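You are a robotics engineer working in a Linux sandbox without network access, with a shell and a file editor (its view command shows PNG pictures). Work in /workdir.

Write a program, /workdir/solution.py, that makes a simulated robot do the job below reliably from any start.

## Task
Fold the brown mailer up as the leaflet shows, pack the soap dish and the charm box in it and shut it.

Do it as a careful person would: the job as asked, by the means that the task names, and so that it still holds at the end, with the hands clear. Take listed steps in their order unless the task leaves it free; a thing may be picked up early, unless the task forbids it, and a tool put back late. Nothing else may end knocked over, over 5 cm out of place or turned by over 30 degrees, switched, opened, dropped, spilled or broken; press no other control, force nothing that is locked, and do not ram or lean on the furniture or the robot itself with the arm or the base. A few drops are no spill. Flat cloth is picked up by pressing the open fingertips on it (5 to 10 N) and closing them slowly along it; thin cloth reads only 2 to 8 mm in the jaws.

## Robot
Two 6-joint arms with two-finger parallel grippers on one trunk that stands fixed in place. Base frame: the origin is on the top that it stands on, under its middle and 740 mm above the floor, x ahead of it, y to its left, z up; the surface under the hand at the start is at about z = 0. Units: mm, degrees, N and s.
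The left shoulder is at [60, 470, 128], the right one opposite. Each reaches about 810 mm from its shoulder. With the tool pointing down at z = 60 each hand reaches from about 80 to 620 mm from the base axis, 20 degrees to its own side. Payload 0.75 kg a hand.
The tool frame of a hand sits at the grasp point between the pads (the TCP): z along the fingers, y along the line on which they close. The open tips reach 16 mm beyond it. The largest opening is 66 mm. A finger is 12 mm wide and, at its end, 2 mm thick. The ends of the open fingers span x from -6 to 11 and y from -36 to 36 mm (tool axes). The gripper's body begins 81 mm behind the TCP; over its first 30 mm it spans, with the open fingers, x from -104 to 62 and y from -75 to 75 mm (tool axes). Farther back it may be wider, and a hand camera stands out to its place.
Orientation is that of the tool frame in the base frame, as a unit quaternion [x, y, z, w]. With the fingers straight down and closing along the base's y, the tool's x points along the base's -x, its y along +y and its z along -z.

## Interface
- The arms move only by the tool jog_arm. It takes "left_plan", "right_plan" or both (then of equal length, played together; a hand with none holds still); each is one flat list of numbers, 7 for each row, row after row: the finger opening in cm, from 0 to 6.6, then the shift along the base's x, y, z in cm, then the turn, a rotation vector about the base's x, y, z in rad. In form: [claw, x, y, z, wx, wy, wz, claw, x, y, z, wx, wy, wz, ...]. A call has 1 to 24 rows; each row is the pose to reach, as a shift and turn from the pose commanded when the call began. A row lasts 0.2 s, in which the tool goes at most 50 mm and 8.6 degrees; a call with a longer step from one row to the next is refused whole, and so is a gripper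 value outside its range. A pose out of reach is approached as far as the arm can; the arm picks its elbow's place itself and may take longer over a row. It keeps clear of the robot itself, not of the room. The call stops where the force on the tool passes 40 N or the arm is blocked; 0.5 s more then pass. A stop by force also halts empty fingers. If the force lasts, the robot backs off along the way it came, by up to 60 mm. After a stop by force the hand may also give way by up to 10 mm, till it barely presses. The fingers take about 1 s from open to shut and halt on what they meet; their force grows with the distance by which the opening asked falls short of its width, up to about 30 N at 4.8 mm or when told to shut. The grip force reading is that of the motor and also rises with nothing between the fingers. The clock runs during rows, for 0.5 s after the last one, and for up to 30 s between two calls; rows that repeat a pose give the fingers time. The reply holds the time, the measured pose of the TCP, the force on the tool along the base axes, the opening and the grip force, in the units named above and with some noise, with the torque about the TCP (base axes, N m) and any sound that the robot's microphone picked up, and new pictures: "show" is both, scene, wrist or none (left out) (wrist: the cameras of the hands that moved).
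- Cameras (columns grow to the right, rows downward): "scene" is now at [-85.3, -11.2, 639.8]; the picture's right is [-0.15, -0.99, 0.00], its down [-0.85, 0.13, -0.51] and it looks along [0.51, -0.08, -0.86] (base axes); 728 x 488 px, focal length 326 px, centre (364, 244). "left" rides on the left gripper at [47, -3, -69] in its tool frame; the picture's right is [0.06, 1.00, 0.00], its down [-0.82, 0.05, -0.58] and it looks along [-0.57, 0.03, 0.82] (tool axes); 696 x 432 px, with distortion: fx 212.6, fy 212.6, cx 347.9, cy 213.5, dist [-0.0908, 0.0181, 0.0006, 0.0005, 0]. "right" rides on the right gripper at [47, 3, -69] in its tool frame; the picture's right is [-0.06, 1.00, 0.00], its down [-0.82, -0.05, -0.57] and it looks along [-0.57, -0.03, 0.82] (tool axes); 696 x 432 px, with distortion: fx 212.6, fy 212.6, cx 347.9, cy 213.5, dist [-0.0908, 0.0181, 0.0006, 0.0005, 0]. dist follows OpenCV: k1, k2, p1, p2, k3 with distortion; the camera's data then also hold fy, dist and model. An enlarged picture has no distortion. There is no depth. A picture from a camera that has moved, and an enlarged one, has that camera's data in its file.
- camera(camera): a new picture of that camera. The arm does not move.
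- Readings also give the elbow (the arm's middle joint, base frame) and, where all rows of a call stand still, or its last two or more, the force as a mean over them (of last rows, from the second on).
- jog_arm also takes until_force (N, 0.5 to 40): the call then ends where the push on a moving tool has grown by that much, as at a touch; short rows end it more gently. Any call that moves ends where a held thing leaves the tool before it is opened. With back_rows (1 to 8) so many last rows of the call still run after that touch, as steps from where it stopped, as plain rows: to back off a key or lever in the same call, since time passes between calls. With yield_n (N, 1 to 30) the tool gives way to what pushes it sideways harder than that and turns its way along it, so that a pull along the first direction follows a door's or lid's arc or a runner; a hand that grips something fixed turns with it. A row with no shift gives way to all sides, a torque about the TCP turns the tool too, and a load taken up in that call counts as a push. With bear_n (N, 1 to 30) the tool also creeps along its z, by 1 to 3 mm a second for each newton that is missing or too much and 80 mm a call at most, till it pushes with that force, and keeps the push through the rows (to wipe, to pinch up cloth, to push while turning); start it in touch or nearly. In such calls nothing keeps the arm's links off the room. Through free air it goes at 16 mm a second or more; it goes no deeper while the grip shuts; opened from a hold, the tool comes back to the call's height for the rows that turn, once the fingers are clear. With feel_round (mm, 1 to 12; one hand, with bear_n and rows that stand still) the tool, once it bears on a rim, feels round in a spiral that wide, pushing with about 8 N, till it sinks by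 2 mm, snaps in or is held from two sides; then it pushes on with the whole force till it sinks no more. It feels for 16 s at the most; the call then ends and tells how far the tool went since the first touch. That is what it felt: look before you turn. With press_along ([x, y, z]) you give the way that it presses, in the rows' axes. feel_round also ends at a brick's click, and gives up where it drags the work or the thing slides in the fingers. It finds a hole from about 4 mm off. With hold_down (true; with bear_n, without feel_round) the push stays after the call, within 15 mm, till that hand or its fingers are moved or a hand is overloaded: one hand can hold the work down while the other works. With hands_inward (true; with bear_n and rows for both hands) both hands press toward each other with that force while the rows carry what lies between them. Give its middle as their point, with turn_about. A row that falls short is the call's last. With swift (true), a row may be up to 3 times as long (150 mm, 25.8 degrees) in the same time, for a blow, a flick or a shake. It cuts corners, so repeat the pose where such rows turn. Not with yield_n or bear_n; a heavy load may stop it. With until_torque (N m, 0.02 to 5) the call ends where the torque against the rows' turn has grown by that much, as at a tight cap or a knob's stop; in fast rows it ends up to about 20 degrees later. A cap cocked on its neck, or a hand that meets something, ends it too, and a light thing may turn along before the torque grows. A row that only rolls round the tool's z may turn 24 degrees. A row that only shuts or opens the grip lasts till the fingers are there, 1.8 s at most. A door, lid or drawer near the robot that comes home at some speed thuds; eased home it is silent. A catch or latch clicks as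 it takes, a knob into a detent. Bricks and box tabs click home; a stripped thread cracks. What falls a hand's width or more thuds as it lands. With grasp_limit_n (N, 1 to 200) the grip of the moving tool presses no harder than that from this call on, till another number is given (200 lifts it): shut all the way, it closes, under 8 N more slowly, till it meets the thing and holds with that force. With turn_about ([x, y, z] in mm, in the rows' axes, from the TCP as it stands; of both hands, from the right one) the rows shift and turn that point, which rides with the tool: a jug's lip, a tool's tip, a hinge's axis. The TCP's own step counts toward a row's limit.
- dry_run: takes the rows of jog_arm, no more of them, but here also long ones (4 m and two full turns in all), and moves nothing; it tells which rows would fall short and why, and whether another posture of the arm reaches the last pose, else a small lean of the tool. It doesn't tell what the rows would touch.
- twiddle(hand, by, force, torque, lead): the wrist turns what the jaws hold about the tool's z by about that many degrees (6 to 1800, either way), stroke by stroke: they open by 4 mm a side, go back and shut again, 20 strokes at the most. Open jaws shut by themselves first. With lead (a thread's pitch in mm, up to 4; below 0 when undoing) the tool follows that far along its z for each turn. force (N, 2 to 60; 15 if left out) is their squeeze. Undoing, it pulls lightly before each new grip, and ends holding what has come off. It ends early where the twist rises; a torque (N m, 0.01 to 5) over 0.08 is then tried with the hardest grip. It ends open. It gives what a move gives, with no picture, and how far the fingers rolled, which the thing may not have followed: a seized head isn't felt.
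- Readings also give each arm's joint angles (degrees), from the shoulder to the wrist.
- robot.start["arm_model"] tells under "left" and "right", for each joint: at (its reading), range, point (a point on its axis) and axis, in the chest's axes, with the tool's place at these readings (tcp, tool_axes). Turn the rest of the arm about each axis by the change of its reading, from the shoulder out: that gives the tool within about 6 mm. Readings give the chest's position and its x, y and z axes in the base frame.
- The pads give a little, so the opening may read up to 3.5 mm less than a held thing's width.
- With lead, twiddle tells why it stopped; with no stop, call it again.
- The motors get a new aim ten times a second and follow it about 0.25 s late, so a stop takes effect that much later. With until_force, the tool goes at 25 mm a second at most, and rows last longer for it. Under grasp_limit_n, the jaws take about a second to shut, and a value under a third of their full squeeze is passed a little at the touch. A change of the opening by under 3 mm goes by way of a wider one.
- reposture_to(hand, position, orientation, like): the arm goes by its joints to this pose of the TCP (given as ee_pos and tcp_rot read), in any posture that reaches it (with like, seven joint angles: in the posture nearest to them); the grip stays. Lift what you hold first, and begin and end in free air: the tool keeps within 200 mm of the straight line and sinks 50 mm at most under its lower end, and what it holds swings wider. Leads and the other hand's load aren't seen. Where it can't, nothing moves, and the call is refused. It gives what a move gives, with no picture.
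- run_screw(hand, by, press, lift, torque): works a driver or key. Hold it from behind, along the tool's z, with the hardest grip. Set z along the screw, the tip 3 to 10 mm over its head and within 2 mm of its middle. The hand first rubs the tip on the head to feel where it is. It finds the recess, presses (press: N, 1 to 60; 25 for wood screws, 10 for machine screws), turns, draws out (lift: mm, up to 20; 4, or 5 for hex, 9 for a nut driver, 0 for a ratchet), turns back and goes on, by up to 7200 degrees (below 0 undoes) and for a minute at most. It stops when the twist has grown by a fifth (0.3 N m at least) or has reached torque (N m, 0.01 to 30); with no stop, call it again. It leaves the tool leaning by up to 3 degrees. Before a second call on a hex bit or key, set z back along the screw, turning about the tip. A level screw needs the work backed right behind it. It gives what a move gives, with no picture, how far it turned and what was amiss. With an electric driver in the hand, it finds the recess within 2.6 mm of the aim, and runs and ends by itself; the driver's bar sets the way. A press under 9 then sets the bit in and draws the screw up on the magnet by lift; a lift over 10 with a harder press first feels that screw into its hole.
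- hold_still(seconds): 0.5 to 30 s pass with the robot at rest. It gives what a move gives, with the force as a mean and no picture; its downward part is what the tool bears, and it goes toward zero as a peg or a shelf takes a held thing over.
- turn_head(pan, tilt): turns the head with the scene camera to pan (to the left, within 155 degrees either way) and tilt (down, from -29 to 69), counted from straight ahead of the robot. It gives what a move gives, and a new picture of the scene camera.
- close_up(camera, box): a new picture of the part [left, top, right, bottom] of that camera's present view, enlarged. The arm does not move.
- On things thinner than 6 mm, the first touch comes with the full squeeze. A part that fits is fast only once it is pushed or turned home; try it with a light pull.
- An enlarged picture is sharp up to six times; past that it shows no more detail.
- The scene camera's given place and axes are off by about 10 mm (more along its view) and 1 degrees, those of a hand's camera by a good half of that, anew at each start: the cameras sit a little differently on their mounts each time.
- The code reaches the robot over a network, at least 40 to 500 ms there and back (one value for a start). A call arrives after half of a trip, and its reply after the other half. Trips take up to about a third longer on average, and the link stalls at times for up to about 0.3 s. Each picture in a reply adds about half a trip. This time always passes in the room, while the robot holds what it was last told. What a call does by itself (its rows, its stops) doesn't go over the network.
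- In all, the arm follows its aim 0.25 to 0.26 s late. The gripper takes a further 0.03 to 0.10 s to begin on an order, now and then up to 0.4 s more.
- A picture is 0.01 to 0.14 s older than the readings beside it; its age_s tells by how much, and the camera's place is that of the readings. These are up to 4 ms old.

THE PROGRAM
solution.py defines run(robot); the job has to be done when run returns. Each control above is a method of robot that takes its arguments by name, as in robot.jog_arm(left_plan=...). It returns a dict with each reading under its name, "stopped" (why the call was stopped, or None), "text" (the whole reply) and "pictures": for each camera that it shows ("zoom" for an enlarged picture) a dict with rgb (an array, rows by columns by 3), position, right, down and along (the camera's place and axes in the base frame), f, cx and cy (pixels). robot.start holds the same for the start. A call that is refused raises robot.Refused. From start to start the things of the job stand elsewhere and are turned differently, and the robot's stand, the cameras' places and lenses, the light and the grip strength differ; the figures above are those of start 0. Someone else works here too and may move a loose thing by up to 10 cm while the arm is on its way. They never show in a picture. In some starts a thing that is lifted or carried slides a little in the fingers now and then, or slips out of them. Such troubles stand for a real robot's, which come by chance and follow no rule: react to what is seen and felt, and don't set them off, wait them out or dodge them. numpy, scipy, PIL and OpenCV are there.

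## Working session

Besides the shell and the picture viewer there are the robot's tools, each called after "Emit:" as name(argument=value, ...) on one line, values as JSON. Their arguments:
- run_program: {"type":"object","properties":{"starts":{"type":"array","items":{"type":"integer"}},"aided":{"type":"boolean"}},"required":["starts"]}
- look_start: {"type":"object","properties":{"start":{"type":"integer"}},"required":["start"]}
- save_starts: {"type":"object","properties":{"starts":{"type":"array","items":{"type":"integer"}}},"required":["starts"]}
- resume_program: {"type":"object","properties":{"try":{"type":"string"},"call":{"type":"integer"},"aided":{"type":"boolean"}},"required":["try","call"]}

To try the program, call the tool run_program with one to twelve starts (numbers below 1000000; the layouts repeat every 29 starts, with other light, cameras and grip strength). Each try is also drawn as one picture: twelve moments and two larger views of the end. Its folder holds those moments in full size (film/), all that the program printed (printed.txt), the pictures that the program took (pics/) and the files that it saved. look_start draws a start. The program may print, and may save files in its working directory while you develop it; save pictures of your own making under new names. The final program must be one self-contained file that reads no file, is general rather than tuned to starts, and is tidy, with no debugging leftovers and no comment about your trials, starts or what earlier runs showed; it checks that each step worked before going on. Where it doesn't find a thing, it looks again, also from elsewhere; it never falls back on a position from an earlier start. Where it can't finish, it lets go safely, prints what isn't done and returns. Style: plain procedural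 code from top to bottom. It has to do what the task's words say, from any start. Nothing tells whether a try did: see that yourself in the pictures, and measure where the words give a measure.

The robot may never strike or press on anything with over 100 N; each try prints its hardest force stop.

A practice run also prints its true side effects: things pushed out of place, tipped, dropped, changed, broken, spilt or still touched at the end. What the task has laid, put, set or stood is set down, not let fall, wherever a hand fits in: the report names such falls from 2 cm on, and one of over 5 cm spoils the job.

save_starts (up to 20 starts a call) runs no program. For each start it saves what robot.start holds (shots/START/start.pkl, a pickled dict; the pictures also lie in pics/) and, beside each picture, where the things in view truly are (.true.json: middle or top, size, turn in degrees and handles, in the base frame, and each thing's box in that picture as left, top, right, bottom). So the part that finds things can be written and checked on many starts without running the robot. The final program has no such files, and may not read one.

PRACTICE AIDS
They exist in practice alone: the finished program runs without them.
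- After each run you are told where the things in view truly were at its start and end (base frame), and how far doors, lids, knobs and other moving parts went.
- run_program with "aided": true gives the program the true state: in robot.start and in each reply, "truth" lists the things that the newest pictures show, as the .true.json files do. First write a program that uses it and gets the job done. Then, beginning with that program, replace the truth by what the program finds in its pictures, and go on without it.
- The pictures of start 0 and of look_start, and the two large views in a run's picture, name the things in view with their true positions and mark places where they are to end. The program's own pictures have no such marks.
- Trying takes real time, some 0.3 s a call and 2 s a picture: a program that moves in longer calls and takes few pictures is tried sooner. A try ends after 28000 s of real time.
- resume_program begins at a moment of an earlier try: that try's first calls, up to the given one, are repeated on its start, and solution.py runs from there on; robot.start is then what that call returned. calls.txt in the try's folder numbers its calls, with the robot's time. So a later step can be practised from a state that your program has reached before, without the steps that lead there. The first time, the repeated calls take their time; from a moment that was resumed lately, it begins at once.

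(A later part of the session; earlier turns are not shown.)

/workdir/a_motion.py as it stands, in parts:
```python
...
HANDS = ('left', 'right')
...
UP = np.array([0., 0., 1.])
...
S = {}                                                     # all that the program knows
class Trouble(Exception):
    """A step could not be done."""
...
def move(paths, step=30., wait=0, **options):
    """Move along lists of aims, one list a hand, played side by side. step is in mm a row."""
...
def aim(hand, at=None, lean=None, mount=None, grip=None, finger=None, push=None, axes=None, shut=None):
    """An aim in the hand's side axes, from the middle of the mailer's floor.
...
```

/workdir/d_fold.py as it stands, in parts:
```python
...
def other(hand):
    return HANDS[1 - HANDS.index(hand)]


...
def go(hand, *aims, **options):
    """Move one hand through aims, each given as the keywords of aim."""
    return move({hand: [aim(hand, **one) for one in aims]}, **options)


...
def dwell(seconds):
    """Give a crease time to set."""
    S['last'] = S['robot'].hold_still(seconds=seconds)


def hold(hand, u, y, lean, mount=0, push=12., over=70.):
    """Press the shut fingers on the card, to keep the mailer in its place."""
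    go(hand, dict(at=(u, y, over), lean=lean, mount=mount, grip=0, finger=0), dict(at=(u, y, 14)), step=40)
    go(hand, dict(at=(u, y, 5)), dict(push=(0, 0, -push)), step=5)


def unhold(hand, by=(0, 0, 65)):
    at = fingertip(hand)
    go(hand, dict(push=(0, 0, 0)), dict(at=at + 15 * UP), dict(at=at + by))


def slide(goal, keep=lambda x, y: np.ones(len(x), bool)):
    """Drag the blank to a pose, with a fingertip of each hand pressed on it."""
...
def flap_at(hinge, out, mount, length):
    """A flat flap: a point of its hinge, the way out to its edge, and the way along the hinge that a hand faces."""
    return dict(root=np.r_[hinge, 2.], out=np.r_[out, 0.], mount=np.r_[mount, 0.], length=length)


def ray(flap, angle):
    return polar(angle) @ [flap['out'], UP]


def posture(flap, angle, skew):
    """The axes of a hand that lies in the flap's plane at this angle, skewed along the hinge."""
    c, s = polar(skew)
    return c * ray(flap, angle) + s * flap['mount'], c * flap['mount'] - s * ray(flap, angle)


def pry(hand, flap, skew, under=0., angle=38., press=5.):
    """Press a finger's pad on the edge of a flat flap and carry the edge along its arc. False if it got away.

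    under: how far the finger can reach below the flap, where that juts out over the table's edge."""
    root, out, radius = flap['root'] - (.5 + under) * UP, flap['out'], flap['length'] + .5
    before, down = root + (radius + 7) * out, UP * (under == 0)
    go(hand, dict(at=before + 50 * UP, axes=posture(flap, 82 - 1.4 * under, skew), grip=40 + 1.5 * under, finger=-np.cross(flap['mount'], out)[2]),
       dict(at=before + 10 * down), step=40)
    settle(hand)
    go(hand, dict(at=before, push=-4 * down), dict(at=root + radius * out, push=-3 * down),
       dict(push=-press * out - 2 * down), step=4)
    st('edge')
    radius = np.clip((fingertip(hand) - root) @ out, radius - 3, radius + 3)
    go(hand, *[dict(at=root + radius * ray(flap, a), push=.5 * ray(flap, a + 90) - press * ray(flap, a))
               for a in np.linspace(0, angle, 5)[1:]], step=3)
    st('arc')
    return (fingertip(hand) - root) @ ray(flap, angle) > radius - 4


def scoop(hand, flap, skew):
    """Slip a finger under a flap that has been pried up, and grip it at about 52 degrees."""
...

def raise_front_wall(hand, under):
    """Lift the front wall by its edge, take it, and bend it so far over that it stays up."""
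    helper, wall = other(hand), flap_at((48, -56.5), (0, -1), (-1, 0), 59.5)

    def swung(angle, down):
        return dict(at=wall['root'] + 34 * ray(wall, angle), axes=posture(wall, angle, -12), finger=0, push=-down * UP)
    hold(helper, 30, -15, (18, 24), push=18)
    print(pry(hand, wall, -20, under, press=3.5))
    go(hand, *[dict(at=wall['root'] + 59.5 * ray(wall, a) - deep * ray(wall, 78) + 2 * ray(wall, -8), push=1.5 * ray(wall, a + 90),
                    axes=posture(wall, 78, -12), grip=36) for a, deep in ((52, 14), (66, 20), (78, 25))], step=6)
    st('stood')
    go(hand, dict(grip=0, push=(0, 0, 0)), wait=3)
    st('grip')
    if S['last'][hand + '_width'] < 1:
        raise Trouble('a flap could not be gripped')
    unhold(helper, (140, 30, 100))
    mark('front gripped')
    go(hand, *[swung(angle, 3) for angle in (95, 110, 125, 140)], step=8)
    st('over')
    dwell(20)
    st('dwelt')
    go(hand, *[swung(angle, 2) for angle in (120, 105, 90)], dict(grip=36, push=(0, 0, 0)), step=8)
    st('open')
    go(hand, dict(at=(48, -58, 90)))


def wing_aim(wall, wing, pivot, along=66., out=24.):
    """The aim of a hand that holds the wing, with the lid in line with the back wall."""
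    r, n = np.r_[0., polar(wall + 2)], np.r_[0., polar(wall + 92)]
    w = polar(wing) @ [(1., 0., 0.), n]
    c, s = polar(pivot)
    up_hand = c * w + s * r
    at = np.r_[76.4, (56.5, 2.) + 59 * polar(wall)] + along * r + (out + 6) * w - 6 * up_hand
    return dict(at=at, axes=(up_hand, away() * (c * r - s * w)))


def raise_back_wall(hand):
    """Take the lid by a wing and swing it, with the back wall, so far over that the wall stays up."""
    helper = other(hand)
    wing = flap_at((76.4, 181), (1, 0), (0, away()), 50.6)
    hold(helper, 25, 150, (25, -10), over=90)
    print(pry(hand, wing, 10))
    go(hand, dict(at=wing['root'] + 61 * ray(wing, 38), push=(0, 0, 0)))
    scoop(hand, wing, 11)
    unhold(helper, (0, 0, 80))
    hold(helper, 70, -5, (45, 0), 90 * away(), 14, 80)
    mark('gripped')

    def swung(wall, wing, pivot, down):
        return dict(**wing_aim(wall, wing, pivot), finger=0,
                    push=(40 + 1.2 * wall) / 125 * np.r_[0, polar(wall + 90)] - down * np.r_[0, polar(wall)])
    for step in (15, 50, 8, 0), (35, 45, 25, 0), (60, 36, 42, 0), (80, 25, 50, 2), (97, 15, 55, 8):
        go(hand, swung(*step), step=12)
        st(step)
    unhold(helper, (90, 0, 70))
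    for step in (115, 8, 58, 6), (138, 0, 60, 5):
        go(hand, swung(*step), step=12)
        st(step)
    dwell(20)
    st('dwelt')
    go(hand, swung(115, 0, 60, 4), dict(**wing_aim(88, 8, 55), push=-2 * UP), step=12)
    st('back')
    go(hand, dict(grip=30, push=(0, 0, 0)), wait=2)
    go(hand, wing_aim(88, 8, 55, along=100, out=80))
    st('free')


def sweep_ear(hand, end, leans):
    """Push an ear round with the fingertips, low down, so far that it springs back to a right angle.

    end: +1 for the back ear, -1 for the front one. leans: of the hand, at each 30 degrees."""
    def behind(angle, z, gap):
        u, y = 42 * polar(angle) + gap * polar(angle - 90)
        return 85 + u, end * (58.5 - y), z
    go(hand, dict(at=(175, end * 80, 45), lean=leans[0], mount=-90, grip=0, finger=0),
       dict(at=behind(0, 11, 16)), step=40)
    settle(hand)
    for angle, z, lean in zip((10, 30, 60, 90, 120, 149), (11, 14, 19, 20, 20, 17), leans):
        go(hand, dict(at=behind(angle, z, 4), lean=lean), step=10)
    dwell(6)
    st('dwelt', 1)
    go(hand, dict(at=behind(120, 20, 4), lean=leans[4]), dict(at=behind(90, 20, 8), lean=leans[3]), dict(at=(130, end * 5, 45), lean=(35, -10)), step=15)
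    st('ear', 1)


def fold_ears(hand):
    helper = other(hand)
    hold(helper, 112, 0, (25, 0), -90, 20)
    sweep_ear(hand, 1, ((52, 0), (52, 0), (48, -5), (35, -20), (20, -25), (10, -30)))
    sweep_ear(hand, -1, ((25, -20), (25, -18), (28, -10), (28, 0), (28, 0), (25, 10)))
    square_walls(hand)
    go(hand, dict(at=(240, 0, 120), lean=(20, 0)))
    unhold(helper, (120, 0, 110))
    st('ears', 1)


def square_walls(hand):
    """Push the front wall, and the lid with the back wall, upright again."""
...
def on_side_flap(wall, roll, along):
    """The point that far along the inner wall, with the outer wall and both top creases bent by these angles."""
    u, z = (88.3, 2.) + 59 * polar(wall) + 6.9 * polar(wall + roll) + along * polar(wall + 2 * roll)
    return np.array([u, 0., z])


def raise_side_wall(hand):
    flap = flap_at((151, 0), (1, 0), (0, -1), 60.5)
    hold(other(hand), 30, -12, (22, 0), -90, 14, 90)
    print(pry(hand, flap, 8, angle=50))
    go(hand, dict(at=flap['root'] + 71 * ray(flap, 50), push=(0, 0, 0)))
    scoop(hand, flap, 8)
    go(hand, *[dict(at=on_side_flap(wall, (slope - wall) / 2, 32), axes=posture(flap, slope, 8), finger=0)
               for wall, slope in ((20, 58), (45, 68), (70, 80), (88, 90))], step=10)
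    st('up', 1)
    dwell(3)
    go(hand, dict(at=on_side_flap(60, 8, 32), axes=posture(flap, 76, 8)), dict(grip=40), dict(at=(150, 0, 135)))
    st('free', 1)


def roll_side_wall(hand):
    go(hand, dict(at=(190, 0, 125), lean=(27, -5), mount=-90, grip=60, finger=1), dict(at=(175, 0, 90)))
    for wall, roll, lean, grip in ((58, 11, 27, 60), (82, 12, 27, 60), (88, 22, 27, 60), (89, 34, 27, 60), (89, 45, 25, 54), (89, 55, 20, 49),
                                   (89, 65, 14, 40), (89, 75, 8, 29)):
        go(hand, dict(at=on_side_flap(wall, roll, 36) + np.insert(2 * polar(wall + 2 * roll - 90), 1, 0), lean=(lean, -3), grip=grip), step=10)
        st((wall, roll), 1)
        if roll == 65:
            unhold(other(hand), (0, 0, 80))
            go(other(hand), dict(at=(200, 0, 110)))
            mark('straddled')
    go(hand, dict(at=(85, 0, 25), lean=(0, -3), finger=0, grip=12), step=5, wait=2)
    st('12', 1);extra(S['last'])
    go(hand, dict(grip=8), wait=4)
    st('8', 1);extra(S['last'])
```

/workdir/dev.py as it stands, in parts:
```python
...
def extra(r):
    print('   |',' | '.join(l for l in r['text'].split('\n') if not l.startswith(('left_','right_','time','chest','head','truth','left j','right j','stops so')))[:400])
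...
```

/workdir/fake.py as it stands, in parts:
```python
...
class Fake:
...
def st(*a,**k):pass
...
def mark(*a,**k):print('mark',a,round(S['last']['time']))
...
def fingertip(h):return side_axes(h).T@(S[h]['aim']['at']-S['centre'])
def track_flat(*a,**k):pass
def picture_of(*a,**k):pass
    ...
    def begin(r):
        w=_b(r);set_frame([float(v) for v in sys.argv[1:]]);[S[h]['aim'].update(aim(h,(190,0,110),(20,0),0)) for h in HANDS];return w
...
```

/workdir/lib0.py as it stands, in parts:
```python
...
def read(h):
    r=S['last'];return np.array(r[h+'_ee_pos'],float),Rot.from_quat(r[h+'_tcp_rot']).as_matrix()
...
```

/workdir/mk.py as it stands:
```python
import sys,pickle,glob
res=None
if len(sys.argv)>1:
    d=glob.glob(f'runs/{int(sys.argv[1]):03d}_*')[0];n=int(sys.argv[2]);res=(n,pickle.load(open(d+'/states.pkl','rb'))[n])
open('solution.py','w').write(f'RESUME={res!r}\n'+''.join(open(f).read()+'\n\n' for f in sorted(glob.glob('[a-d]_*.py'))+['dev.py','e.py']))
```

Emit:
resume_program(try="063_start16", call=191, aided=true)

```text
start 16: the program ran to its end; ended at 392 s after 20 calls; force stops 0; side effects: mailer right side is still touched; mailer right inner is still touched; picture: runs/065_start16/film.png
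truly, at the start (base frame, mm): brown mailer middle [215.0, -18.0, 2.0], turned 88.0 degrees; soap dish middle [146.0, 312.0, 9.0], turned -58.0 degrees; brown mailer inside top [211.0, -18.0, 3.0], turned 88.0 degrees; charm box middle [223.0, -353.0, 9.0], turned 34.0 degrees; brown mailer right front ear middle [303.0, 89.0, 2.0], turned to -0.0 degrees (shut 90.0, open 0.0); brown mailer right outer wall middle [219.0, 100.0, 2.0], turned to -0.0 degrees (shut 90.0, open 0.0); brown mailer right wall top middle [219.0, 132.0, 2.0], turned to 0.0 degrees (shut 90.0, open 0.0); brown mailer right inner wall middle [220.0, 165.0, 2.0], turned to 0.0 degrees (shut 90.0, open 0.0); brown mailer front wall middle [301.0, -21.0, 2.0], turned to 0.0 degrees (shut 90.0, open 0.0); brown mailer left front ear middle [296.0, -131.0, 2.0], turned to -0.0 degrees (shut 90.0, open 0.0); brown mailer right back ear middle [134.0, 94.0, 2.0], turned to 0.0 degrees (shut 90.0, open 0.0); brown mailer left wall top middle [211.0, -169.0, 2.0], turned to 0.0 degrees (shut 90.0, open 0.0); brown mailer left outer wall middle [212.0, -136.0, 2.0], turned to -0.0 degrees (shut 90.0, open 0.0); brown mailer left inner wall middle [210.0, -201.0, 2.0], turned to 0.0 degrees (shut 90.0, open 0.0); brown mailer back wall middle [129.0, -16.0, 2.0], turned to -0.0 degrees (shut 90.0, open 0.0); brown mailer left back ear middle [127.0, -126.0, 2.0], turned to 0.0 degrees (shut 90.0, open 0.0)
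truly, at the end (base frame, mm): brown mailer middle [236.0, -5.0, 2.0], turned 92.0 degrees; soap dish middle [146.0, 312.0, 9.0], turned -58.0 degrees; brown mailer inside top [232.0, -5.0, 3.0], turned 92.0 degrees; charm box middle [223.0, -353.0, 9.0], turned 34.0 degrees; brown mailer right inner wall middle [234.0, 69.0, 37.0], turned to 104.5 degrees (shut 90.0, open 0.0); brown mailer right outer wall middle [234.0, 84.0, 31.0], turned to 89.0 degrees (shut 90.0, open 0.0); brown mailer right wall top middle [234.0, 82.0, 63.0], turned to 57.0 degrees (shut 90.0, open 0.0); brown mailer right front ear middle [270.0, 82.0, 33.0], turned to 89.3 degrees (shut 90.0, open 0.0); brown mailer right back ear middle [199.0, 80.0, 33.0], turned to 89.3 degrees (shut 90.0, open 0.0); brown mailer front wall middle [297.0, -3.0, 30.0], turned to 82.2 degrees (shut 90.0, open 0.0); brown mailer back wall middle [176.0, -6.0, 31.0], turned to 82.1 degrees (shut 90.0, open 0.0); brown mailer right lid wing middle [167.0, 92.0, 116.0], turned to 12.1 degrees (shut 90.0, open 0.0); brown mailer left inner wall middle [241.0, -188.0, 2.0], turned to -0.1 degrees (shut 90.0, open 0.0); brown mailer left lid wing middle [167.0, -105.0, 115.0], turned to 0.1 degrees (shut 90.0, open 0.0); brown mailer lid middle [165.0, -6.0, 114.0], turned to 0.5 degrees (shut 90.0, open 0.0); brown mailer left wall top middle [240.0, -155.0, 2.0], turned to 0.5 degrees (shut 90.0, open 0.0)
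truly, parts that move: brown mailer right front ear turns from 90 (shut) to 0 (open) degrees: -0 at the start, -0 to 90 on the way, 89.3 at the end; brown mailer right outer wall turns from 90 (shut) to 0 (open) degrees: -0 at the start, -0 to 90.4 on the way, 89 at the end; brown mailer right wall top turns from 90 (shut) to 0 (open) degrees: 0 at the start, 0 to 65.6 on the way, 57 at the end; brown mailer right inner wall turns from 90 (shut) to 0 (open) degrees: 0 at the start, 0 to 118.9 on the way, 104.5 at the end; brown mailer front wall turns from 90 (shut) to 0 (open) degrees: 0 at the start, 0 to 82.2 on the way, 82.2 at the end; brown mailer left front ear turns from 90 (shut) to 0 (open) degrees: -0 at the start, -0.9 to -0 on the way, -0.9 at the end; brown mailer right back ear turns from 90 (shut) to 0 (open) degrees: 0 at the start, 0 to 90 on the way, 89.3 at the end; brown mailer left wall top turns from 90 (shut) to 0 (open) degrees: 0 at the start, 0 to 0.5 on the way, 0.5 at the end
  light l[81.3  4.4 24.2] F[2 0 0]w11 Z=114 bw=82 fw=82 rbe=90 rfe=90 riw=113 rlwg=17 row=90 rwt=59 [(234, -8, 2, 90.0, 0)]
  front l[80.8  4.4 24.3] F[1 2 0]w10 r[ 42.7 -52.1  37.1] F[-2 -2 -1]w0 Z=114 bw=82 fw=82 rbe=90 rfe=90 riw=119 rlwg=17 row=90 rwt=61 [(224, -9, 2, 84.0, 0)]
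  off l[80.3  4.3 24.4] F[ 2  1 -1]w10 r[ 46.6 170.5 192.8] F[ 2  0 -1]w0 Z=115 bw=82 fw=82 rbe=90 rfe=90 riw=118 rlwg=17 row=90 rwt=61 [(230, -10, 2, 88.0, 0)]
  back l[80.2  3.5 24.5] F[ 1 -1  2]w10 r[ 44.6  23.9 195.4] F[ 3  3 -1]w0 Z=116 bw=89 fw=82 l=12 rbe=90 rfe=90 riw=118 rlwg=10 row=90 rwt=61 tf=2 [(244, -10, 3, 97.0, 1)]
   | 
  back l[81.   0.3 24.7] F[ 0 -1  2]w12 r[ 44.5   5.2 196.4] F[2 2 0]w0 Z=117 bw=90 fw=82 l=12 rbe=90 rfe=90 riw=118 rlwg=4 row=90 rwt=61 tf=4 [(254, -8, 3, 102.0, 1)]
   | 
  (8, 25, 8) l[81.1  1.  23. ] F[-3 -3 12]w11 r[ 44.3   4.9 196.8] F[3 3 0]w0 Z=114 bw=90 fw=82 l=14 rbe=90 rfe=90 riw=118 rlwg=2 row=90 rwt=62 tf=5 [(253, -7, 2, 101.0, 0)]
   | 
13.7
  (7, 23, 16) l[81.1  1.1 22.8] F[-1 -1 23]w11 r[ 44.2   4.5 196.8] F[2 3 0]w0 Z=114 bw=90 fw=82 l=14 rbe=90 rfe=90 riw=117 rlwg=2 row=90 rwt=63 tf=5 [(253, -7, 2, 101.0, 0)]
   | 
16.2
  open l[79.3  3.3 20.2] F[2 1 1]w24 Z=114 bw=82 fw=82 rbe=89 rfe=89 riw=104 rlwg=12 row=89 rwt=57 [(236, -5, 2, 92.0, 0)]
   |
```

```bash
cd /workdir && python3 - <<'E'
s=open('d_fold.py').read()
a=s.index("def raise_front_wall");b=s.index("def wing_aim")
s=s[:a]+'''def press_crease(hand, end, following):
    """Press a wall that the other hand holds bent over, so hard that it will rest nearly upright.

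    end: +1 for the back wall, -1 for the front one. following: the other hand's aim meanwhile."""
    wall = flap_at((62, end * 56.5), (0, end), (-1, 0), 59.)

    def on(angle):
        return wall['root'] + 48 * ray(wall, angle) + 2 * ray(wall, angle - 90)
    go(hand, dict(at=on(132) + (70, 10 * end, 60), lean=(22, 14 * (end > 0)), mount=0, grip=0, finger=0),
       dict(at=on(132) + 20 * UP), dict(at=on(137)), step=25)
    move({hand: [aim(hand, on(148), push=20 * ray(wall, 258))], other(hand): [aim(other(hand), **following)]}, step=3)
    st('pressed', 1)
    dwell(8)
    st('dwelt', 1)
    go(hand, dict(push=(0, 0, 0)), dict(at=on(130) + 20 * UP), dict(at=(200, end * 60, 110)))


def raise_front_wall(hand, under):
    """Lift the front wall by its edge, take it, and bend it so far over that it stays up."""
    helper, wall = other(hand), flap_at((48, -56.5), (0, -1), (-1, 0), 59.5)
    hold(helper, 30, -15, (18, 24), push=18)
    print(pry(hand, wall, -20, under, press=3.5))
    go(hand, *[dict(at=wall['root'] + 59.5 * ray(wall, a) - deep * ray(wall, 78) + 2 * ray(wall, -8), push=1.5 * ray(wall, a + 90),
                    axes=posture(wall, 78, -12), grip=36) for a, deep in ((52, 14), (66, 20), (78, 25))], step=6)
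    st('stood')
    go(hand, dict(grip=0, push=(0, 0, 0)), wait=3)
    st('grip')
    if S['last'][hand + '_width'] < 1:
        raise Trouble('a flap could not be gripped')
    unhold(helper, (140, 30, 100))
    mark('front gripped')
    bend_front_wall(hand)


def bend_front_wall(hand):
    helper, wall = other(hand), flap_at((48, -56.5), (0, -1), (-1, 0), 59.5)

    def swung(angle, down):
        return dict(at=wall['root'] + 34 * ray(wall, angle), axes=posture(wall, min(angle, 142), -12), finger=0, push=-down * UP)
    go(hand, *[swung(angle, 3) for angle in (95, 110, 125, 137)], step=8)
    st('over')
    press_crease(helper, -1, swung(147, 3))
    go(hand, *[swung(angle, 2) for angle in (135, 120, 105, 92)], dict(grip=36, push=(0, 0, 0)), step=8)
    st('open')
    go(hand, dict(at=(48, -58, 90)))


'''+s[b:]
s=s.replace("""(138, 0, 60, 5):
        go(hand, swung(*step), step=12)
        st(step)
    dwell(20)
    st('dwelt')
    go(hand, swung(115, 0, 60, 4), dict(**wing_aim(88, 8, 55), push=-2 * UP), step=12)""","""(135, 0, 60, 5):
        go(hand, swung(*step), step=12)
        st(step)
    mark('back over')
    press_crease(helper, 1, dict(**wing_aim(147, 0, 60), push=-2 * UP))
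    go(hand, dict(**wing_aim(130, 0, 60)), dict(**wing_aim(110, 0, 60)), dict(**wing_aim(92, 0, 55)), step=12)""")
s=s.replace("go(hand, wing_aim(88, 8, 55, along=100, out=80))","go(hand, wing_aim(92, 0, 55, along=100, out=80))")
s=s.replace("(48, -5), (35, -20), (20, -25)","(46, -12), (33, -25), (20, -28)")
s=s.replace("def fold_ears(hand):","def fold_ears(hand, last):").replace("    square_walls(hand)\n    go(hand, dict(at=(240","    if last:\n        square_walls(hand)\n    go(hand, dict(at=(240")
s=s.replace("flap_at((151, 0), (1, 0)","flap_at((151, -5), (1, 0)").replace("hold(other(hand), 30, -12,","hold(other(hand), 30, -20,").replace("return np.array([u, 0., z])","return np.array([u, -6., z])")
s=s.replace("lean=(lean, -3), grip=grip","lean=(lean, -10), grip=grip").replace("(150, 0, 135)","(150, -8, 135)")
s=s.replace("dict(at=(190, 0, 125), lean=(27, -5), mount=-90, grip=60, finger=1), dict(at=(175, 0, 90))","dict(at=(190, -6, 125), lean=(27, -10), mount=-90, grip=60, finger=1), dict(at=(175, -6, 90))")
a=s.index("    go(hand, dict(at=(85, 0, 25)")
s=s[:a]+'''    go(hand, dict(at=(85, -6, 25), lean=(0, -10), finger=0, grip=12), step=5, wait=1)
    st('12', 1);extra(S['last'])
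    go(hand, dict(grip=8), wait=3)
    st('8', 1);extra(S['last'])
    go(hand, dict(at=(85, -6, 22), push=(0, 0, -10)), step=3, wait=2)
    st('down', 1);extra(S['last'])
    go(hand, dict(push=(0, 0, 0), at=fingertip(hand)), dict(grip=30), wait=2)
    st('open', 1);extra(S['last'])
'''
open('d_fold.py','w').write(s)
E
cat > e.py <<'E'
def run(robot):
    robot=begin(robot)
    flaps=lambda x,y:abs(x)>140
    bend_front_wall('left')
    move({h:[aim(h,(190,20,120),(20,0),0,0,0)] for h in HANDS})
    track_flat(lambda x,y:y>-55,40)
    st('done');mark('front wall')
    slide(np.array([323.,0,90]))
    raise_back_wall('left')
    move({h:[aim(h,(250,0,130),(20,0),0,0,0)] for h in HANDS})
    track_flat(flaps);st('t',1);mark('back wall')
    slide(np.array([235.,0,90]),flaps)
    st('slid',1);mark('slid')
    fold_ears('right',0)
    track_flat(flaps);mark('ears 1')
    fold_ears('left',1)
    track_flat(flaps);mark('ears 2')
    raise_side_wall('left');mark('side up')
    roll_side_wall('left');picture_of('right');picture_of('left');mark('squeezed')
E
python3 mk.py 57 56 && python3 fake.py 2>&1 | grep -v "^mark"
```

```text
True
   WARN left ['jump'] [ -53.  -12.  160. -115.   29.   55.] at [175.  80.  45.]
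True
   | 
   | 
   | 
   | 
time 329.0000000000011
```

Emit:
resume_program(try="057_start16", call=56, aided=true)

```text
start 16: the program crashed; ended at 141 s after 24 calls; force stops 0; side effects: mailer lid is still touched; picture: runs/066_start16/film.png
truly, at the start (base frame, mm): brown mailer middle [215.0, -18.0, 2.0], turned 88.0 degrees; soap dish middle [146.0, 312.0, 9.0], turned -58.0 degrees; brown mailer inside top [211.0, -18.0, 3.0], turned 88.0 degrees; charm box middle [223.0, -353.0, 9.0], turned 34.0 degrees; brown mailer right front ear middle [303.0, 89.0, 2.0], turned to -0.0 degrees (shut 90.0, open 0.0); brown mailer right outer wall middle [219.0, 100.0, 2.0], turned to -0.0 degrees (shut 90.0, open 0.0); brown mailer right wall top middle [219.0, 132.0, 2.0], turned to 0.0 degrees (shut 90.0, open 0.0); brown mailer right inner wall middle [220.0, 165.0, 2.0], turned to 0.0 degrees (shut 90.0, open 0.0); brown mailer front wall middle [301.0, -21.0, 2.0], turned to 0.0 degrees (shut 90.0, open 0.0); brown mailer left front ear middle [296.0, -131.0, 2.0], turned to -0.0 degrees (shut 90.0, open 0.0); brown mailer right back ear middle [134.0, 94.0, 2.0], turned to 0.0 degrees (shut 90.0, open 0.0); brown mailer left wall top middle [211.0, -169.0, 2.0], turned to 0.0 degrees (shut 90.0, open 0.0); brown mailer left outer wall middle [212.0, -136.0, 2.0], turned to -0.0 degrees (shut 90.0, open 0.0); brown mailer left inner wall middle [210.0, -201.0, 2.0], turned to 0.0 degrees (shut 90.0, open 0.0); brown mailer back wall middle [129.0, -16.0, 2.0], turned to -0.0 degrees (shut 90.0, open 0.0); brown mailer left back ear middle [127.0, -126.0, 2.0], turned to 0.0 degrees (shut 90.0, open 0.0)
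truly, at the end (base frame, mm): brown mailer middle [326.0, 7.0, 2.0], turned 96.0 degrees; soap dish middle [146.0, 312.0, 9.0], turned -58.0 degrees; brown mailer inside top [322.0, 7.0, 3.0], turned 96.0 degrees; charm box middle [223.0, -353.0, 9.0], turned 34.0 degrees; brown mailer right lid wing middle [145.0, 88.0, 2.0], turned to 0.4 degrees (shut 90.0, open 0.0); brown mailer lid middle [156.0, -10.0, 1.0], turned to 0.1 degrees (shut 90.0, open 0.0); brown mailer back wall middle [240.0, -2.0, 2.0], turned to -0.1 degrees (shut 90.0, open 0.0); brown mailer left lid wing middle [166.0, -109.0, 2.0], turned to 0.4 degrees (shut 90.0, open 0.0); brown mailer right back ear middle [230.0, 108.0, 2.0], turned to 0.5 degrees (shut 90.0, open 0.0); brown mailer tuck flap middle [76.0, -19.0, 2.0], turned to 0.1 degrees (shut 90.0, open 0.0); brown mailer left back ear middle [253.0, -111.0, 2.0], turned to 0.2 degrees (shut 90.0, open 0.0); brown mailer right outer wall middle [314.0, 125.0, 2.0], turned to 0.2 degrees (shut 90.0, open 0.0); brown mailer right wall top middle [310.0, 157.0, 2.0], turned to 0.4 degrees (shut 90.0, open 0.0); brown mailer left outer wall middle [338.0, -110.0, 2.0], turned to 0.0 degrees (shut 90.0, open 0.0); brown mailer right inner wall middle [307.0, 190.0, 2.0], turned to -0.0 degrees (shut 90.0, open 0.0); brown mailer left wall top middle [342.0, -143.0, 2.0], turned to 0.5 degrees (shut 90.0, open 0.0)
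truly, parts that move: brown mailer right front ear turns from 90 (shut) to 0 (open) degrees: -0 at the start, -27.8 to -0 on the way, -12.8 at the end; brown mailer right outer wall turns from 90 (shut) to 0 (open) degrees: -0 at the start, -0 to 0.5 on the way, 0.2 at the end; brown mailer right wall top turns from 90 (shut) to 0 (open) degrees: 0 at the start, 0 to 0.4 on the way, 0.4 at the end; brown mailer right inner wall turns from 90 (shut) to 0 (open) degrees: 0 at the start, 0 to 0 on the way, -0 at the end; brown mailer front wall turns from 90 (shut) to 0 (open) degrees: 0 at the start, 0 to 148.3 on the way, 88.2 at the end; brown mailer left front ear turns from 90 (shut) to 0 (open) degrees: -0 at the start, -27.8 to 0.1 on the way, -12.8 at the end; brown mailer right back ear turns from 90 (shut) to 0 (open) degrees: 0 at the start, 0 to 0.5 on the way, 0.5 at the end; brown mailer left wall top turns from 90 (shut) to 0 (open) degrees: 0 at the start, 0 to 0.6 on the way, 0.5 at the end
  over l[ 44.9 -26.3  31.2] F[0 0 6]w2 r[171.8  22.3 100.7] F[-2 -1 -1]w0 fw=135 [(324, 1, 2, 90.0, 0)]
  pressed l[ 43.4 -19.9  25.8] F[-1  2  4]w3 r[ 65.7 -21.   27.1] F[ -4 -12  22]w0 Z=2 fw=144 lfe=-14 rfe=-14 [(320, 0, 2, 88.0, 0)]
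  dwelt l[ 43.  -16.6  22.5] F[0 2 2]w3 r[ 66.  -16.4  24.2] F[ -4 -11  19]w0 Z=2 fw=148 lfe=-28 rfe=-28 [(319, 0, 2, 87.0, 0)]
  open l[ 46.3 -53.2  42. ] F[2 2 0]w36 Z=2 fw=88 lfe=-13 rfe=-13 [(325, 4, 2, 90.0, 0)]
   track [323.9   5.4  89.5] [ 0.6  3.1 -0.2] 503 546
  done fw=88 lfe=-13 rfe=-13 [(325, 4, 2, 90.0, 0)]
MARK 67 front wall t 111.8
  edge l[128.3 183.3   0.8] F[6 1 0]w41 r[ 25.2 151.    4.2] F[ 1  0 19]w0 Z=2 [(326, 5, 2, 89.0, 0)]
  arc l[112.8 181.3  34.2] F[ 1  0 -2]w40 r[ 25.2 151.    4.2] F[ 2 -1 19]w0 Z=2 [(326, 5, 2, 89.0, 0)]
True
  pried l[140.  181.8   9.8] F[1 1 0]w30 r[ 25.2 151.    4.2] F[ 2 -2 19]w0 Z=2 [(326, 5, 2, 89.0, 0)]
  grip l[ 98.8 182.2  12.2] F[ 0  0 -1]w0 r[ 32.6 146.3   4.1] F[ 9 -1 24]w0  [(326, 7, 2, 96.0, 0)]
Traceback (most recent call last):
  File "solution.py", line 903, in run
    raise_back_wall('left')
    ~~~~~~~~~~~~~~~^^^^^^^^
  File "solution.py", line 744, in raise_back_wall
    scoop(hand, wing, 11)
    ~~~~~^^^^^^^^^^^^^^^^
  File "solution.py", line 677, in scoop
    raise Trouble('a flap could not be gripped')
<run_path>.Trouble: a flap could not be gripped
```

```bash
cd /workdir && python3 - <<'E'
s=open('d_fold.py').read()
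s=s.replace("angle=38., press=5.):","angle=38., press=7.5):")
s=s.replace("dict(at=before, push=-4 * down), dict(at=root + radius * out, push=-3 * down),\n       dict(push=-press * out - 2 * down), step=4)","dict(at=before, push=-5 * down), dict(at=root + radius * out, push=-4 * down),\n       dict(push=-press * out - 3 * down), step=4)")
s=s.replace("""    st('grip')
    if S['last'][hand + '_width'] < 1:
        raise Trouble('a flap could not be gripped')


def press_crease""","""    st('grip')
    return S['last'][hand + '_width'] > 1


def stand_clear():
    move({hand: [aim(hand, (250, 0, 125), (20, 0), push=(0, 0, 0))] for hand in HANDS}, step=40)


def take_flap(hand, flap, angle, holder, keep):
    \"\"\"Pry a flat flap up and grip it, while the other hand holds the mailer down.\"\"\"
    for _ in range(5):
        hold(other(hand), *holder, push=16, over=90)
        pry(hand, flap, 10, angle=angle)
        go(hand, dict(at=flap['root'] + (flap['length'] + 11) * ray(flap, angle), push=(0, 0, 0)))
        if scoop(hand, flap, 10):
            return
        go(hand, dict(at=flap['root'] + 90 * ray(flap, 50)))
        unhold(other(hand), (0, 0, 90))
        stand_clear()
        track_flat(keep)
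    raise Trouble('a flap could not be gripped')


def press_crease""")
a=s.index("    hold(helper, 25, 150, (25, -10), over=90)");b=s.index("    unhold(helper, (0, 0, 80))")
s=s[:a]+"    take_flap(hand, wing, 38, (25, 170, (25, -10), 0), lambda x, y: y > -55)\n"+s[b:]
a=s.index("    hold(other(hand), 30, -20,");b=s.index("    go(hand, *[dict(at=on_side_flap(wall, (slope")
s=s[:a]+"    take_flap(hand, flap, 50, (30, -20, (22, 0), -90), lambda x, y: abs(x) > 140)\n"+s[b:]
s=s.replace("""    go(hand, dict(at=(175, end * 80, 45), lean=leans[0], mount=-90, grip=0, finger=0),""","""    go(hand, dict(at=(200, end * 60, 80), lean=(leans[0][0], -20), mount=-90, grip=0, finger=0), dict(at=(165, end * 80, 35), lean=leans[0]),""")
s=s.replace("((52, 0), (52, 0), (46, -12)","((52, -3), (52, -3), (46, -12)")
open('d_fold.py','w').write(s)
s=open('e.py').read()
a=s.index("    bend_front_wall");b=s.index("    slide(np.array([323")
open('e.py','w').write(s[:a]+s[b:])
E
python3 mk.py 66 67 && python3 fake.py 2>&1 | grep -v "^mark"
```

```text
   | 
   | 
   | 
   | 
time 343.8000000000013
```

Emit:
resume_program(try="066_start16", call=67, aided=true)

```text
start 16: the program crashed; ended at 530 s after 212 calls; force stops 1, the hardest at 44 N; side effects: none; picture: runs/067_start16/film.png
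truly, at the start (base frame, mm): brown mailer middle [215.0, -18.0, 2.0], turned 88.0 degrees; soap dish middle [146.0, 312.0, 9.0], turned -58.0 degrees; brown mailer inside top [211.0, -18.0, 3.0], turned 88.0 degrees; charm box middle [223.0, -353.0, 9.0], turned 34.0 degrees; brown mailer right front ear middle [303.0, 89.0, 2.0], turned to -0.0 degrees (shut 90.0, open 0.0); brown mailer right outer wall middle [219.0, 100.0, 2.0], turned to -0.0 degrees (shut 90.0, open 0.0); brown mailer right wall top middle [219.0, 132.0, 2.0], turned to 0.0 degrees (shut 90.0, open 0.0); brown mailer right inner wall middle [220.0, 165.0, 2.0], turned to 0.0 degrees (shut 90.0, open 0.0); brown mailer front wall middle [301.0, -21.0, 2.0], turned to 0.0 degrees (shut 90.0, open 0.0); brown mailer left front ear middle [296.0, -131.0, 2.0], turned to -0.0 degrees (shut 90.0, open 0.0); brown mailer right back ear middle [134.0, 94.0, 2.0], turned to 0.0 degrees (shut 90.0, open 0.0); brown mailer left wall top middle [211.0, -169.0, 2.0], turned to 0.0 degrees (shut 90.0, open 0.0); brown mailer left outer wall middle [212.0, -136.0, 2.0], turned to -0.0 degrees (shut 90.0, open 0.0); brown mailer left inner wall middle [210.0, -201.0, 2.0], turned to 0.0 degrees (shut 90.0, open 0.0); brown mailer back wall middle [129.0, -16.0, 2.0], turned to -0.0 degrees (shut 90.0, open 0.0); brown mailer left back ear middle [127.0, -126.0, 2.0], turned to 0.0 degrees (shut 90.0, open 0.0)
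truly, at the end (base frame, mm): brown mailer middle [181.0, 48.0, 2.0], turned 119.0 degrees; soap dish middle [146.0, 312.0, 9.0], turned -58.0 degrees; brown mailer inside top [178.0, 46.0, 3.0], turned 119.0 degrees; charm box middle [223.0, -353.0, 9.0], turned 34.0 degrees; brown mailer right front ear middle [183.0, 174.0, 29.0], turned to -11.4 degrees (shut 90.0, open 0.0); brown mailer right lid wing middle [94.0, 111.0, 116.0], turned to 16.2 degrees (shut 90.0, open 0.0); brown mailer right wall top middle [108.0, 180.0, 2.0], turned to 0.9 degrees (shut 90.0, open 0.0); brown mailer right inner wall middle [93.0, 208.0, 3.0], turned to 0.9 degrees (shut 90.0, open 0.0); brown mailer left inner wall middle [270.0, -112.0, 2.0], turned to 0.6 degrees (shut 90.0, open 0.0); brown mailer right outer wall middle [124.0, 151.0, 2.0], turned to 0.1 degrees (shut 90.0, open 0.0); brown mailer front wall middle [232.0, 76.0, 31.0], turned to 87.7 degrees (shut 90.0, open 0.0); brown mailer left lid wing middle [194.0, -46.0, 115.0], turned to 58.6 degrees (shut 90.0, open 0.0); brown mailer left wall top middle [254.0, -84.0, 2.0], turned to 0.2 degrees (shut 90.0, open 0.0); brown mailer left back ear middle [197.0, -62.0, 30.0], turned to 41.2 degrees (shut 90.0, open 0.0); brown mailer right back ear middle [70.0, 108.0, 30.0], turned to -30.0 degrees (shut 90.0, open 0.0); brown mailer left outer wall middle [238.0, -55.0, 2.0], turned to 0.0 degrees (shut 90.0, open 0.0)
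truly, parts that move: brown mailer right front ear turns from 90 (shut) to 0 (open) degrees: -0 at the start, -27.8 to -0 on the way, -11.4 at the end; brown mailer right outer wall turns from 90 (shut) to 0 (open) degrees: -0 at the start, -0.1 to 2.2 on the way, 0.1 at the end; brown mailer right wall top turns from 90 (shut) to 0 (open) degrees: 0 at the start, 0 to 1.2 on the way, 0.9 at the end; brown mailer right inner wall turns from 90 (shut) to 0 (open) degrees: 0 at the start, 0 to 1.1 on the way, 0.9 at the end; brown mailer front wall turns from 90 (shut) to 0 (open) degrees: 0 at the start, 0 to 148.3 on the way, 87.7 at the end; brown mailer left front ear turns from 90 (shut) to 0 (open) degrees: -0 at the start, -27.8 to 0.1 on the way, -12.4 at the end; brown mailer right back ear turns from 90 (shut) to 0 (open) degrees: 0 at the start, -45.7 to 0.5 on the way, -30 at the end; brown mailer left wall top turns from 90 (shut) to 0 (open) degrees: 0 at the start, -1.4 to 4 on the way, 0.2 at the end
50, 2, 119.0, 0)]
  arc l[179.4   0.   43.6] F[1 0 0]w40 r[ 32.1 -18.5   1.9] F[-2 -3 16]w0 bw=90 fw=88 lbe=41 lfe=-12 llwg=59 rfe=-11 rlwg=16 [(182, 50, 2, 119.0, 0)]
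  pried l[224.5  -5.8  10.2] F[0 1 0]w30 r[ 32.2 -18.4   1.9] F[-3 -3 16]w0 bw=90 fw=88 lbe=41 lfe=-12 llwg=59 rfe=-11 [(182, 50, 2, 119.0, 0)]
  grip l[175.7  -5.8  26.9] F[ 0 -1  2]w0 r[ 32.2 -18.4   1.9] F[-2 -2 16]w0 bw=90 fw=88 lbe=41 lfe=-12 llwg=59 rfe=-11 [(182, 50, 2, 119.0, 0)]
   track [240.9   3.2  93.9] [2.  5.2 2.3] 20 54
  edge l[196.8  -1.4   0.8] F[3 0 0]w40 r[ 31.4 -16.    2. ] F[-3 -2 14]w0 bw=90 fw=88 lbe=41 lfe=-12 llwg=59 rfe=-11 [(182, 49, 2, 119.0, 0)]
  arc l[178.2  -1.7  43.4] F[1 1 1]w40 r[ 31.5 -16.    2. ] F[-2 -2 16]w0 bw=90 fw=88 lbe=41 lfe=-12 llwg=59 rfe=-11 rlwg=16 [(182, 49, 2, 119.0, 0)]
  pried l[223.7  -4.3   9.7] F[-1  0  0]w30 r[ 31.5 -16.    2. ] F[-2 -2 16]w0 bw=90 fw=88 lbe=41 lfe=-12 llwg=59 rfe=-11 [(182, 49, 2, 119.0, 0)]
  grip l[172.6  -3.3  26. ] F[ 0 -1  0]w0 r[ 31.6 -15.9   2. ] F[-2 -2 16]w0 bw=90 fw=88 lbe=41 lfe=-12 llwg=59 rfe=-11 [(182, 49, 2, 119.0, 0)]
   track [235.8   1.2  92.6] [-3.2  3.2  1. ] 17 48
  edge l[199.3  -2.4   2.6] F[ 2  1 -1]w40 r[ 31.  -16.1   2.1] F[-3 -1 14]w0 bw=90 fw=88 lbe=41 lfe=-12 llwg=59 rfe=-11 [(181, 48, 2, 119.0, 0)]
  arc l[181.1  -2.1  46. ] F[1 0 0]w40 r[ 31.  -16.1   2.1] F[-3 -1 16]w0 bw=90 fw=88 lbe=41 lfe=-12 llwg=59 rfe=-11 rlwg=16 [(181, 48, 2, 119.0, 0)]
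  pried l[224.8  -4.8   8.8] F[0 0 0]w30 r[ 31.1 -16.1   2.1] F[-2 -2 16]w0 bw=90 fw=88 lbe=41 lfe=-12 llwg=59 rfe=-11 [(181, 48, 2, 119.0, 0)]
  grip l[173.9  -3.8  25.7] F[ 0 -1  0]w0 r[ 31.1 -16.1   2.1] F[-2 -1 17]w0 bw=90 fw=88 lbe=41 lfe=-12 llwg=59 rfe=-11 [(181, 48, 2, 119.0, 0)]
   track [236.    0.2  92.6] [-2.9  2.2  1.1] 18 51
Traceback (most recent call last):
  File "solution.py", line 920, in run
    raise_side_wall('left');mark('side up')
    ~~~~~~~~~~~~~~~^^^^^^^^
  File "solution.py", line 833, in raise_side_wall
    take_flap(hand, flap, 50, (30, -20, (22, 0), -90), lambda x, y: abs(x) > 140)
    ~~~~~~~~~^^^^^^^^^^^^^^^^^^^^^^^^^^^^^^^^^^^^^^^^^^^^^^^^^^^^^^^^^^^^^^^^^^^^
  File "solution.py", line 695, in take_flap
    raise Trouble('a flap could not be gripped')
<run_path>.Trouble: a flap could not be gripped
```

```bash
cd /workdir && head -36 runs/067_start16/printed.txt | cut -c1-175
```

```text
  edge l[127.6 180.2   0.1] F[14  2  9]w42 r[ 25.7 171.4   4.1] F[-2 -3 20]w0  [(325, 4, 2, 89.0, 0)]
  arc l[118.8 180.   28.2] F[12  2  4]w42 r[ 26.2 171.5   4. ] F[ 1 -1 23]w0 rlwg=34 [(325, 4, 2, 89.0, 0)]
  pried l[140.6 181.2   9.5] F[0 0 1]w30 r[ 26.2 171.5   4.1] F[ 0  0 24]w0 rlwg=13 [(325, 4, 2, 89.0, 0)]
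  grip l[ 92.8 180.7  19.1] F[-4  0  0]w2 r[ 26.2 171.5   4. ] F[-1 -1 21]w0 rlwg=51 [(325, 4, 2, 89.0, 0)]
MARK 83 gripped t 151.1
  (15, 50, 8, 0) l[ 94.2 174.   49.4] F[-4 -2 -4]w3 r[72.3 -6.   4.1] F[ 1  2 23]w0 Z=23 bw=7 fw=88 lbe=5 lfe=-13 low=6 rlwg=45 tf=-6 [(327, 4, 10, 89.0, 6)]
  (35, 45, 25, 0) l[ 92.8 152.1  85.7] F[ 0  3 -2]w2 r[72.2 -6.1  3.9] F[ 3  3 23]w0 Z=60 bw=23 fw=88 lbe=3 lfe=-13 low=5 l=9 rlwg=42 [(327, 4, 9, 89.0, 5)]
  (60, 36, 42, 0) l[ 96.8 108.2 112. ] F[7 6 2]w2 r[72.3 -6.6  3.4] F[ 2  1 19]w0 Z=96 bw=49 fw=88 lfe=-13 low=2 l=11 rlwg=37 [(327, 4, 4, 89.0, 2)]
  (80, 25, 50, 2) l[101.8  63.7 119.8] F[6 4 2]w2 r[72.6 -6.9  3.1] F[ 1  1 19]w0 Z=114 bw=77 fw=88 lfe=-13 l=6 rlwg=26 [(327, 4, 2, 89.0, 0)]
  (97, 15, 55, 8) l[103.9  31.8 117. ] F[4 3 8]w2 r[72.7 -7.   3. ] F[ 1  2 19]w0 Z=115 bw=94 fw=88 lfe=-13 l=6 rlwg=16 [(327, 4, 2, 89.0, 0)]
  (115, 8, 58, 6) l[102.   -0.  106.3] F[2 0 6]w2 r[162.1  -4.9  69.9] F[-2 -1 -1]w0 Z=105 lfe=-13 l=6 rfe=-13 rlwg=9 [(327, 2, 2, 89.0, 0)]
  (135, 0, 60, 5) l[ 98.  -21.8  81.9] F[0 2 2]w2 r[162.3  -4.7  69.9] F[-2 -1  0]w0 Z=80 lfe=-13 l=4 rfe=-13 [(312, -2, 2, 87.0, 0)]
MARK 91 back over t 165.6
  pressed l[ 99.4 -38.7  59.9] F[1 5 0]w2 r[58.  16.8 38.4] F[-7  3 24]w0 Z=59 bw=149 fw=88 lbe=-26 lfe=-13 l=3 rbe=-26 rfe=-13 [(313, 0, 2, 87.0, 0)]
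  dwelt l[ 98.3 -40.7  56.8] F[-2  4 -2]w2 r[61.1 14.4 29.8] F[-7  2 17]w0 Z=54 bw=157 fw=88 lbe=-60 lfe=-13 l=-9 rfe=-12 [(313, -1, 2, 87.0, 0)]
  back l[103.6  50.3 117.8] F[-2 -2  2]w2 Z=118 bw=96 lbe=-32 rbe=-32 rfe=-11 rlwg=11 row=2 [(332, 7, 5, 99.0, 2)]
  free l[157.2  49.7 155. ] F[-2 -2  0]w30 lbe=-32 rbe=-32 rfe=-11 rlwg=11 [(332, 7, 2, 99.0, 0)]
   track [326.8   6.5  93.2] [3.  1.1 3.7] 26 76
  t lbe=-32 lfe=-13 rbe=-32 rfe=-11 rlwg=11 [(332, 7, 2, 99.0, 0)]
MARK 105 back wall t 203.1
  down l[131.    1.9   4.1] F[ 6  2 15]w0 r[125.3  -5.5  13. ] F[ 1 -2 16]w0 lbe=-32 lfe=-13 rbe=-32 rfe=-11 rlwg=11 [(332, 8, 2, 99.0, 0)]
  slid l[129.8   0.5   4.4] F[-1 -4  7]w0 r[131.6   0.3   1.9] F[ 0 -4  3]w0 bw=78 lbe=-29 rbe=-27 rfe=-11 rlwg=11 [(273, 9, 2, 104.0, 0)]
   track [242.1   5.9  93.9] [7.1 5.9 3.9] 44 140
  down l[131.4   2.5   4.2] F[ 7  0 16]w0 r[130.4   3.5   4.4] F[ 5  4 17]w0 lbe=-30 lfe=-13 rbe=-27 rfe=-11 rlwg=11 [(272, 9, 2, 104.0, 0)]
  slid l[130.1   3.5   4.2] F[10  2 15]w0 r[131.6  -2.8   4.7] F[ 1 -3  6]w0 lbe=-30 lfe=-13 rbe=-27 rfe=-11 rlwg=11 [(268, 1, 2, 102.0, 0)]
   track [242.7   0.1  93.5] [7.7 0.1 3.5] 42 146
  down l[132.6   3.3   4.4] F[ 8  3 18]w0 r[130.3   1.9   4.4] F[ 8  1 18]w0 lbe=-30 lfe=-13 rbe=-27 rfe=-11 rlwg=11 [(268, 1, 2, 101.0, 0)]
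  slid l[130.2   3.9   4.3] F[ 8  2 13]w0 r[132.4  -4.9   4.6] F[ 1 -4  8]w0 lbe=-30 lfe=-13 rbe=-27 rfe=-11 rlwg=11 [(264, -3, 2, 99.0, 0)]
   track [238.9  -2.   91.6] [ 3.9 -2.   1.6] 48 161
  slid lbe=-30 lfe=-13 rbe=-27 rfe=-11 rlwg=11 [(263, -3, 2, 99.0, 0)]
MARK 121 slid t 226.3
   | stopped in row 3 (left hand): the force on the tool passed its limit at 44 N (the readings are from after the stop); the commanded pose is now the measured one
  dwelt l[122.2   2.5   3.3] F[1 0 1]w0 r[91.3 -2.8 13. ] F[-2 -1 -1]w0 lbe=55 lfe=-13 llwg=59 rbe=-27 rfe=-11 rlwg=9 [(266, 31, 2, 107.0, 0)]
  ear l[122.4   2.5   3.2] F[0 0 1]w0 r[131.1   3.5  47.7] F[-2 -1  0]w0 bw=84 fw=87 lbe=42 llwg=55 rbe=-27 rfe=-11 [(256, 46, 2, 105.0, 0)]
  dwelt l[122.7   2.5   3. ] F[1 0 2]w0 r[ 50.6 -35.7  16.8] F[3 0 1]w0 bw=84 fw=87 lbe=76 lfe=-13 llwg=106 rbe=-27 rfe=-11 [(256, 47, 2, 105.0, 0)]
  ear l[122.7   2.5   3. ] F[0 1 1]w0 r[130.6  -5.2  45.7] F[-2 -1 -1]w0 bw=83 fw=87 lbe=42 llwg=59 rbe=-27 rfe=-11 [(255, 47, 2, 104.0, 0)]
```

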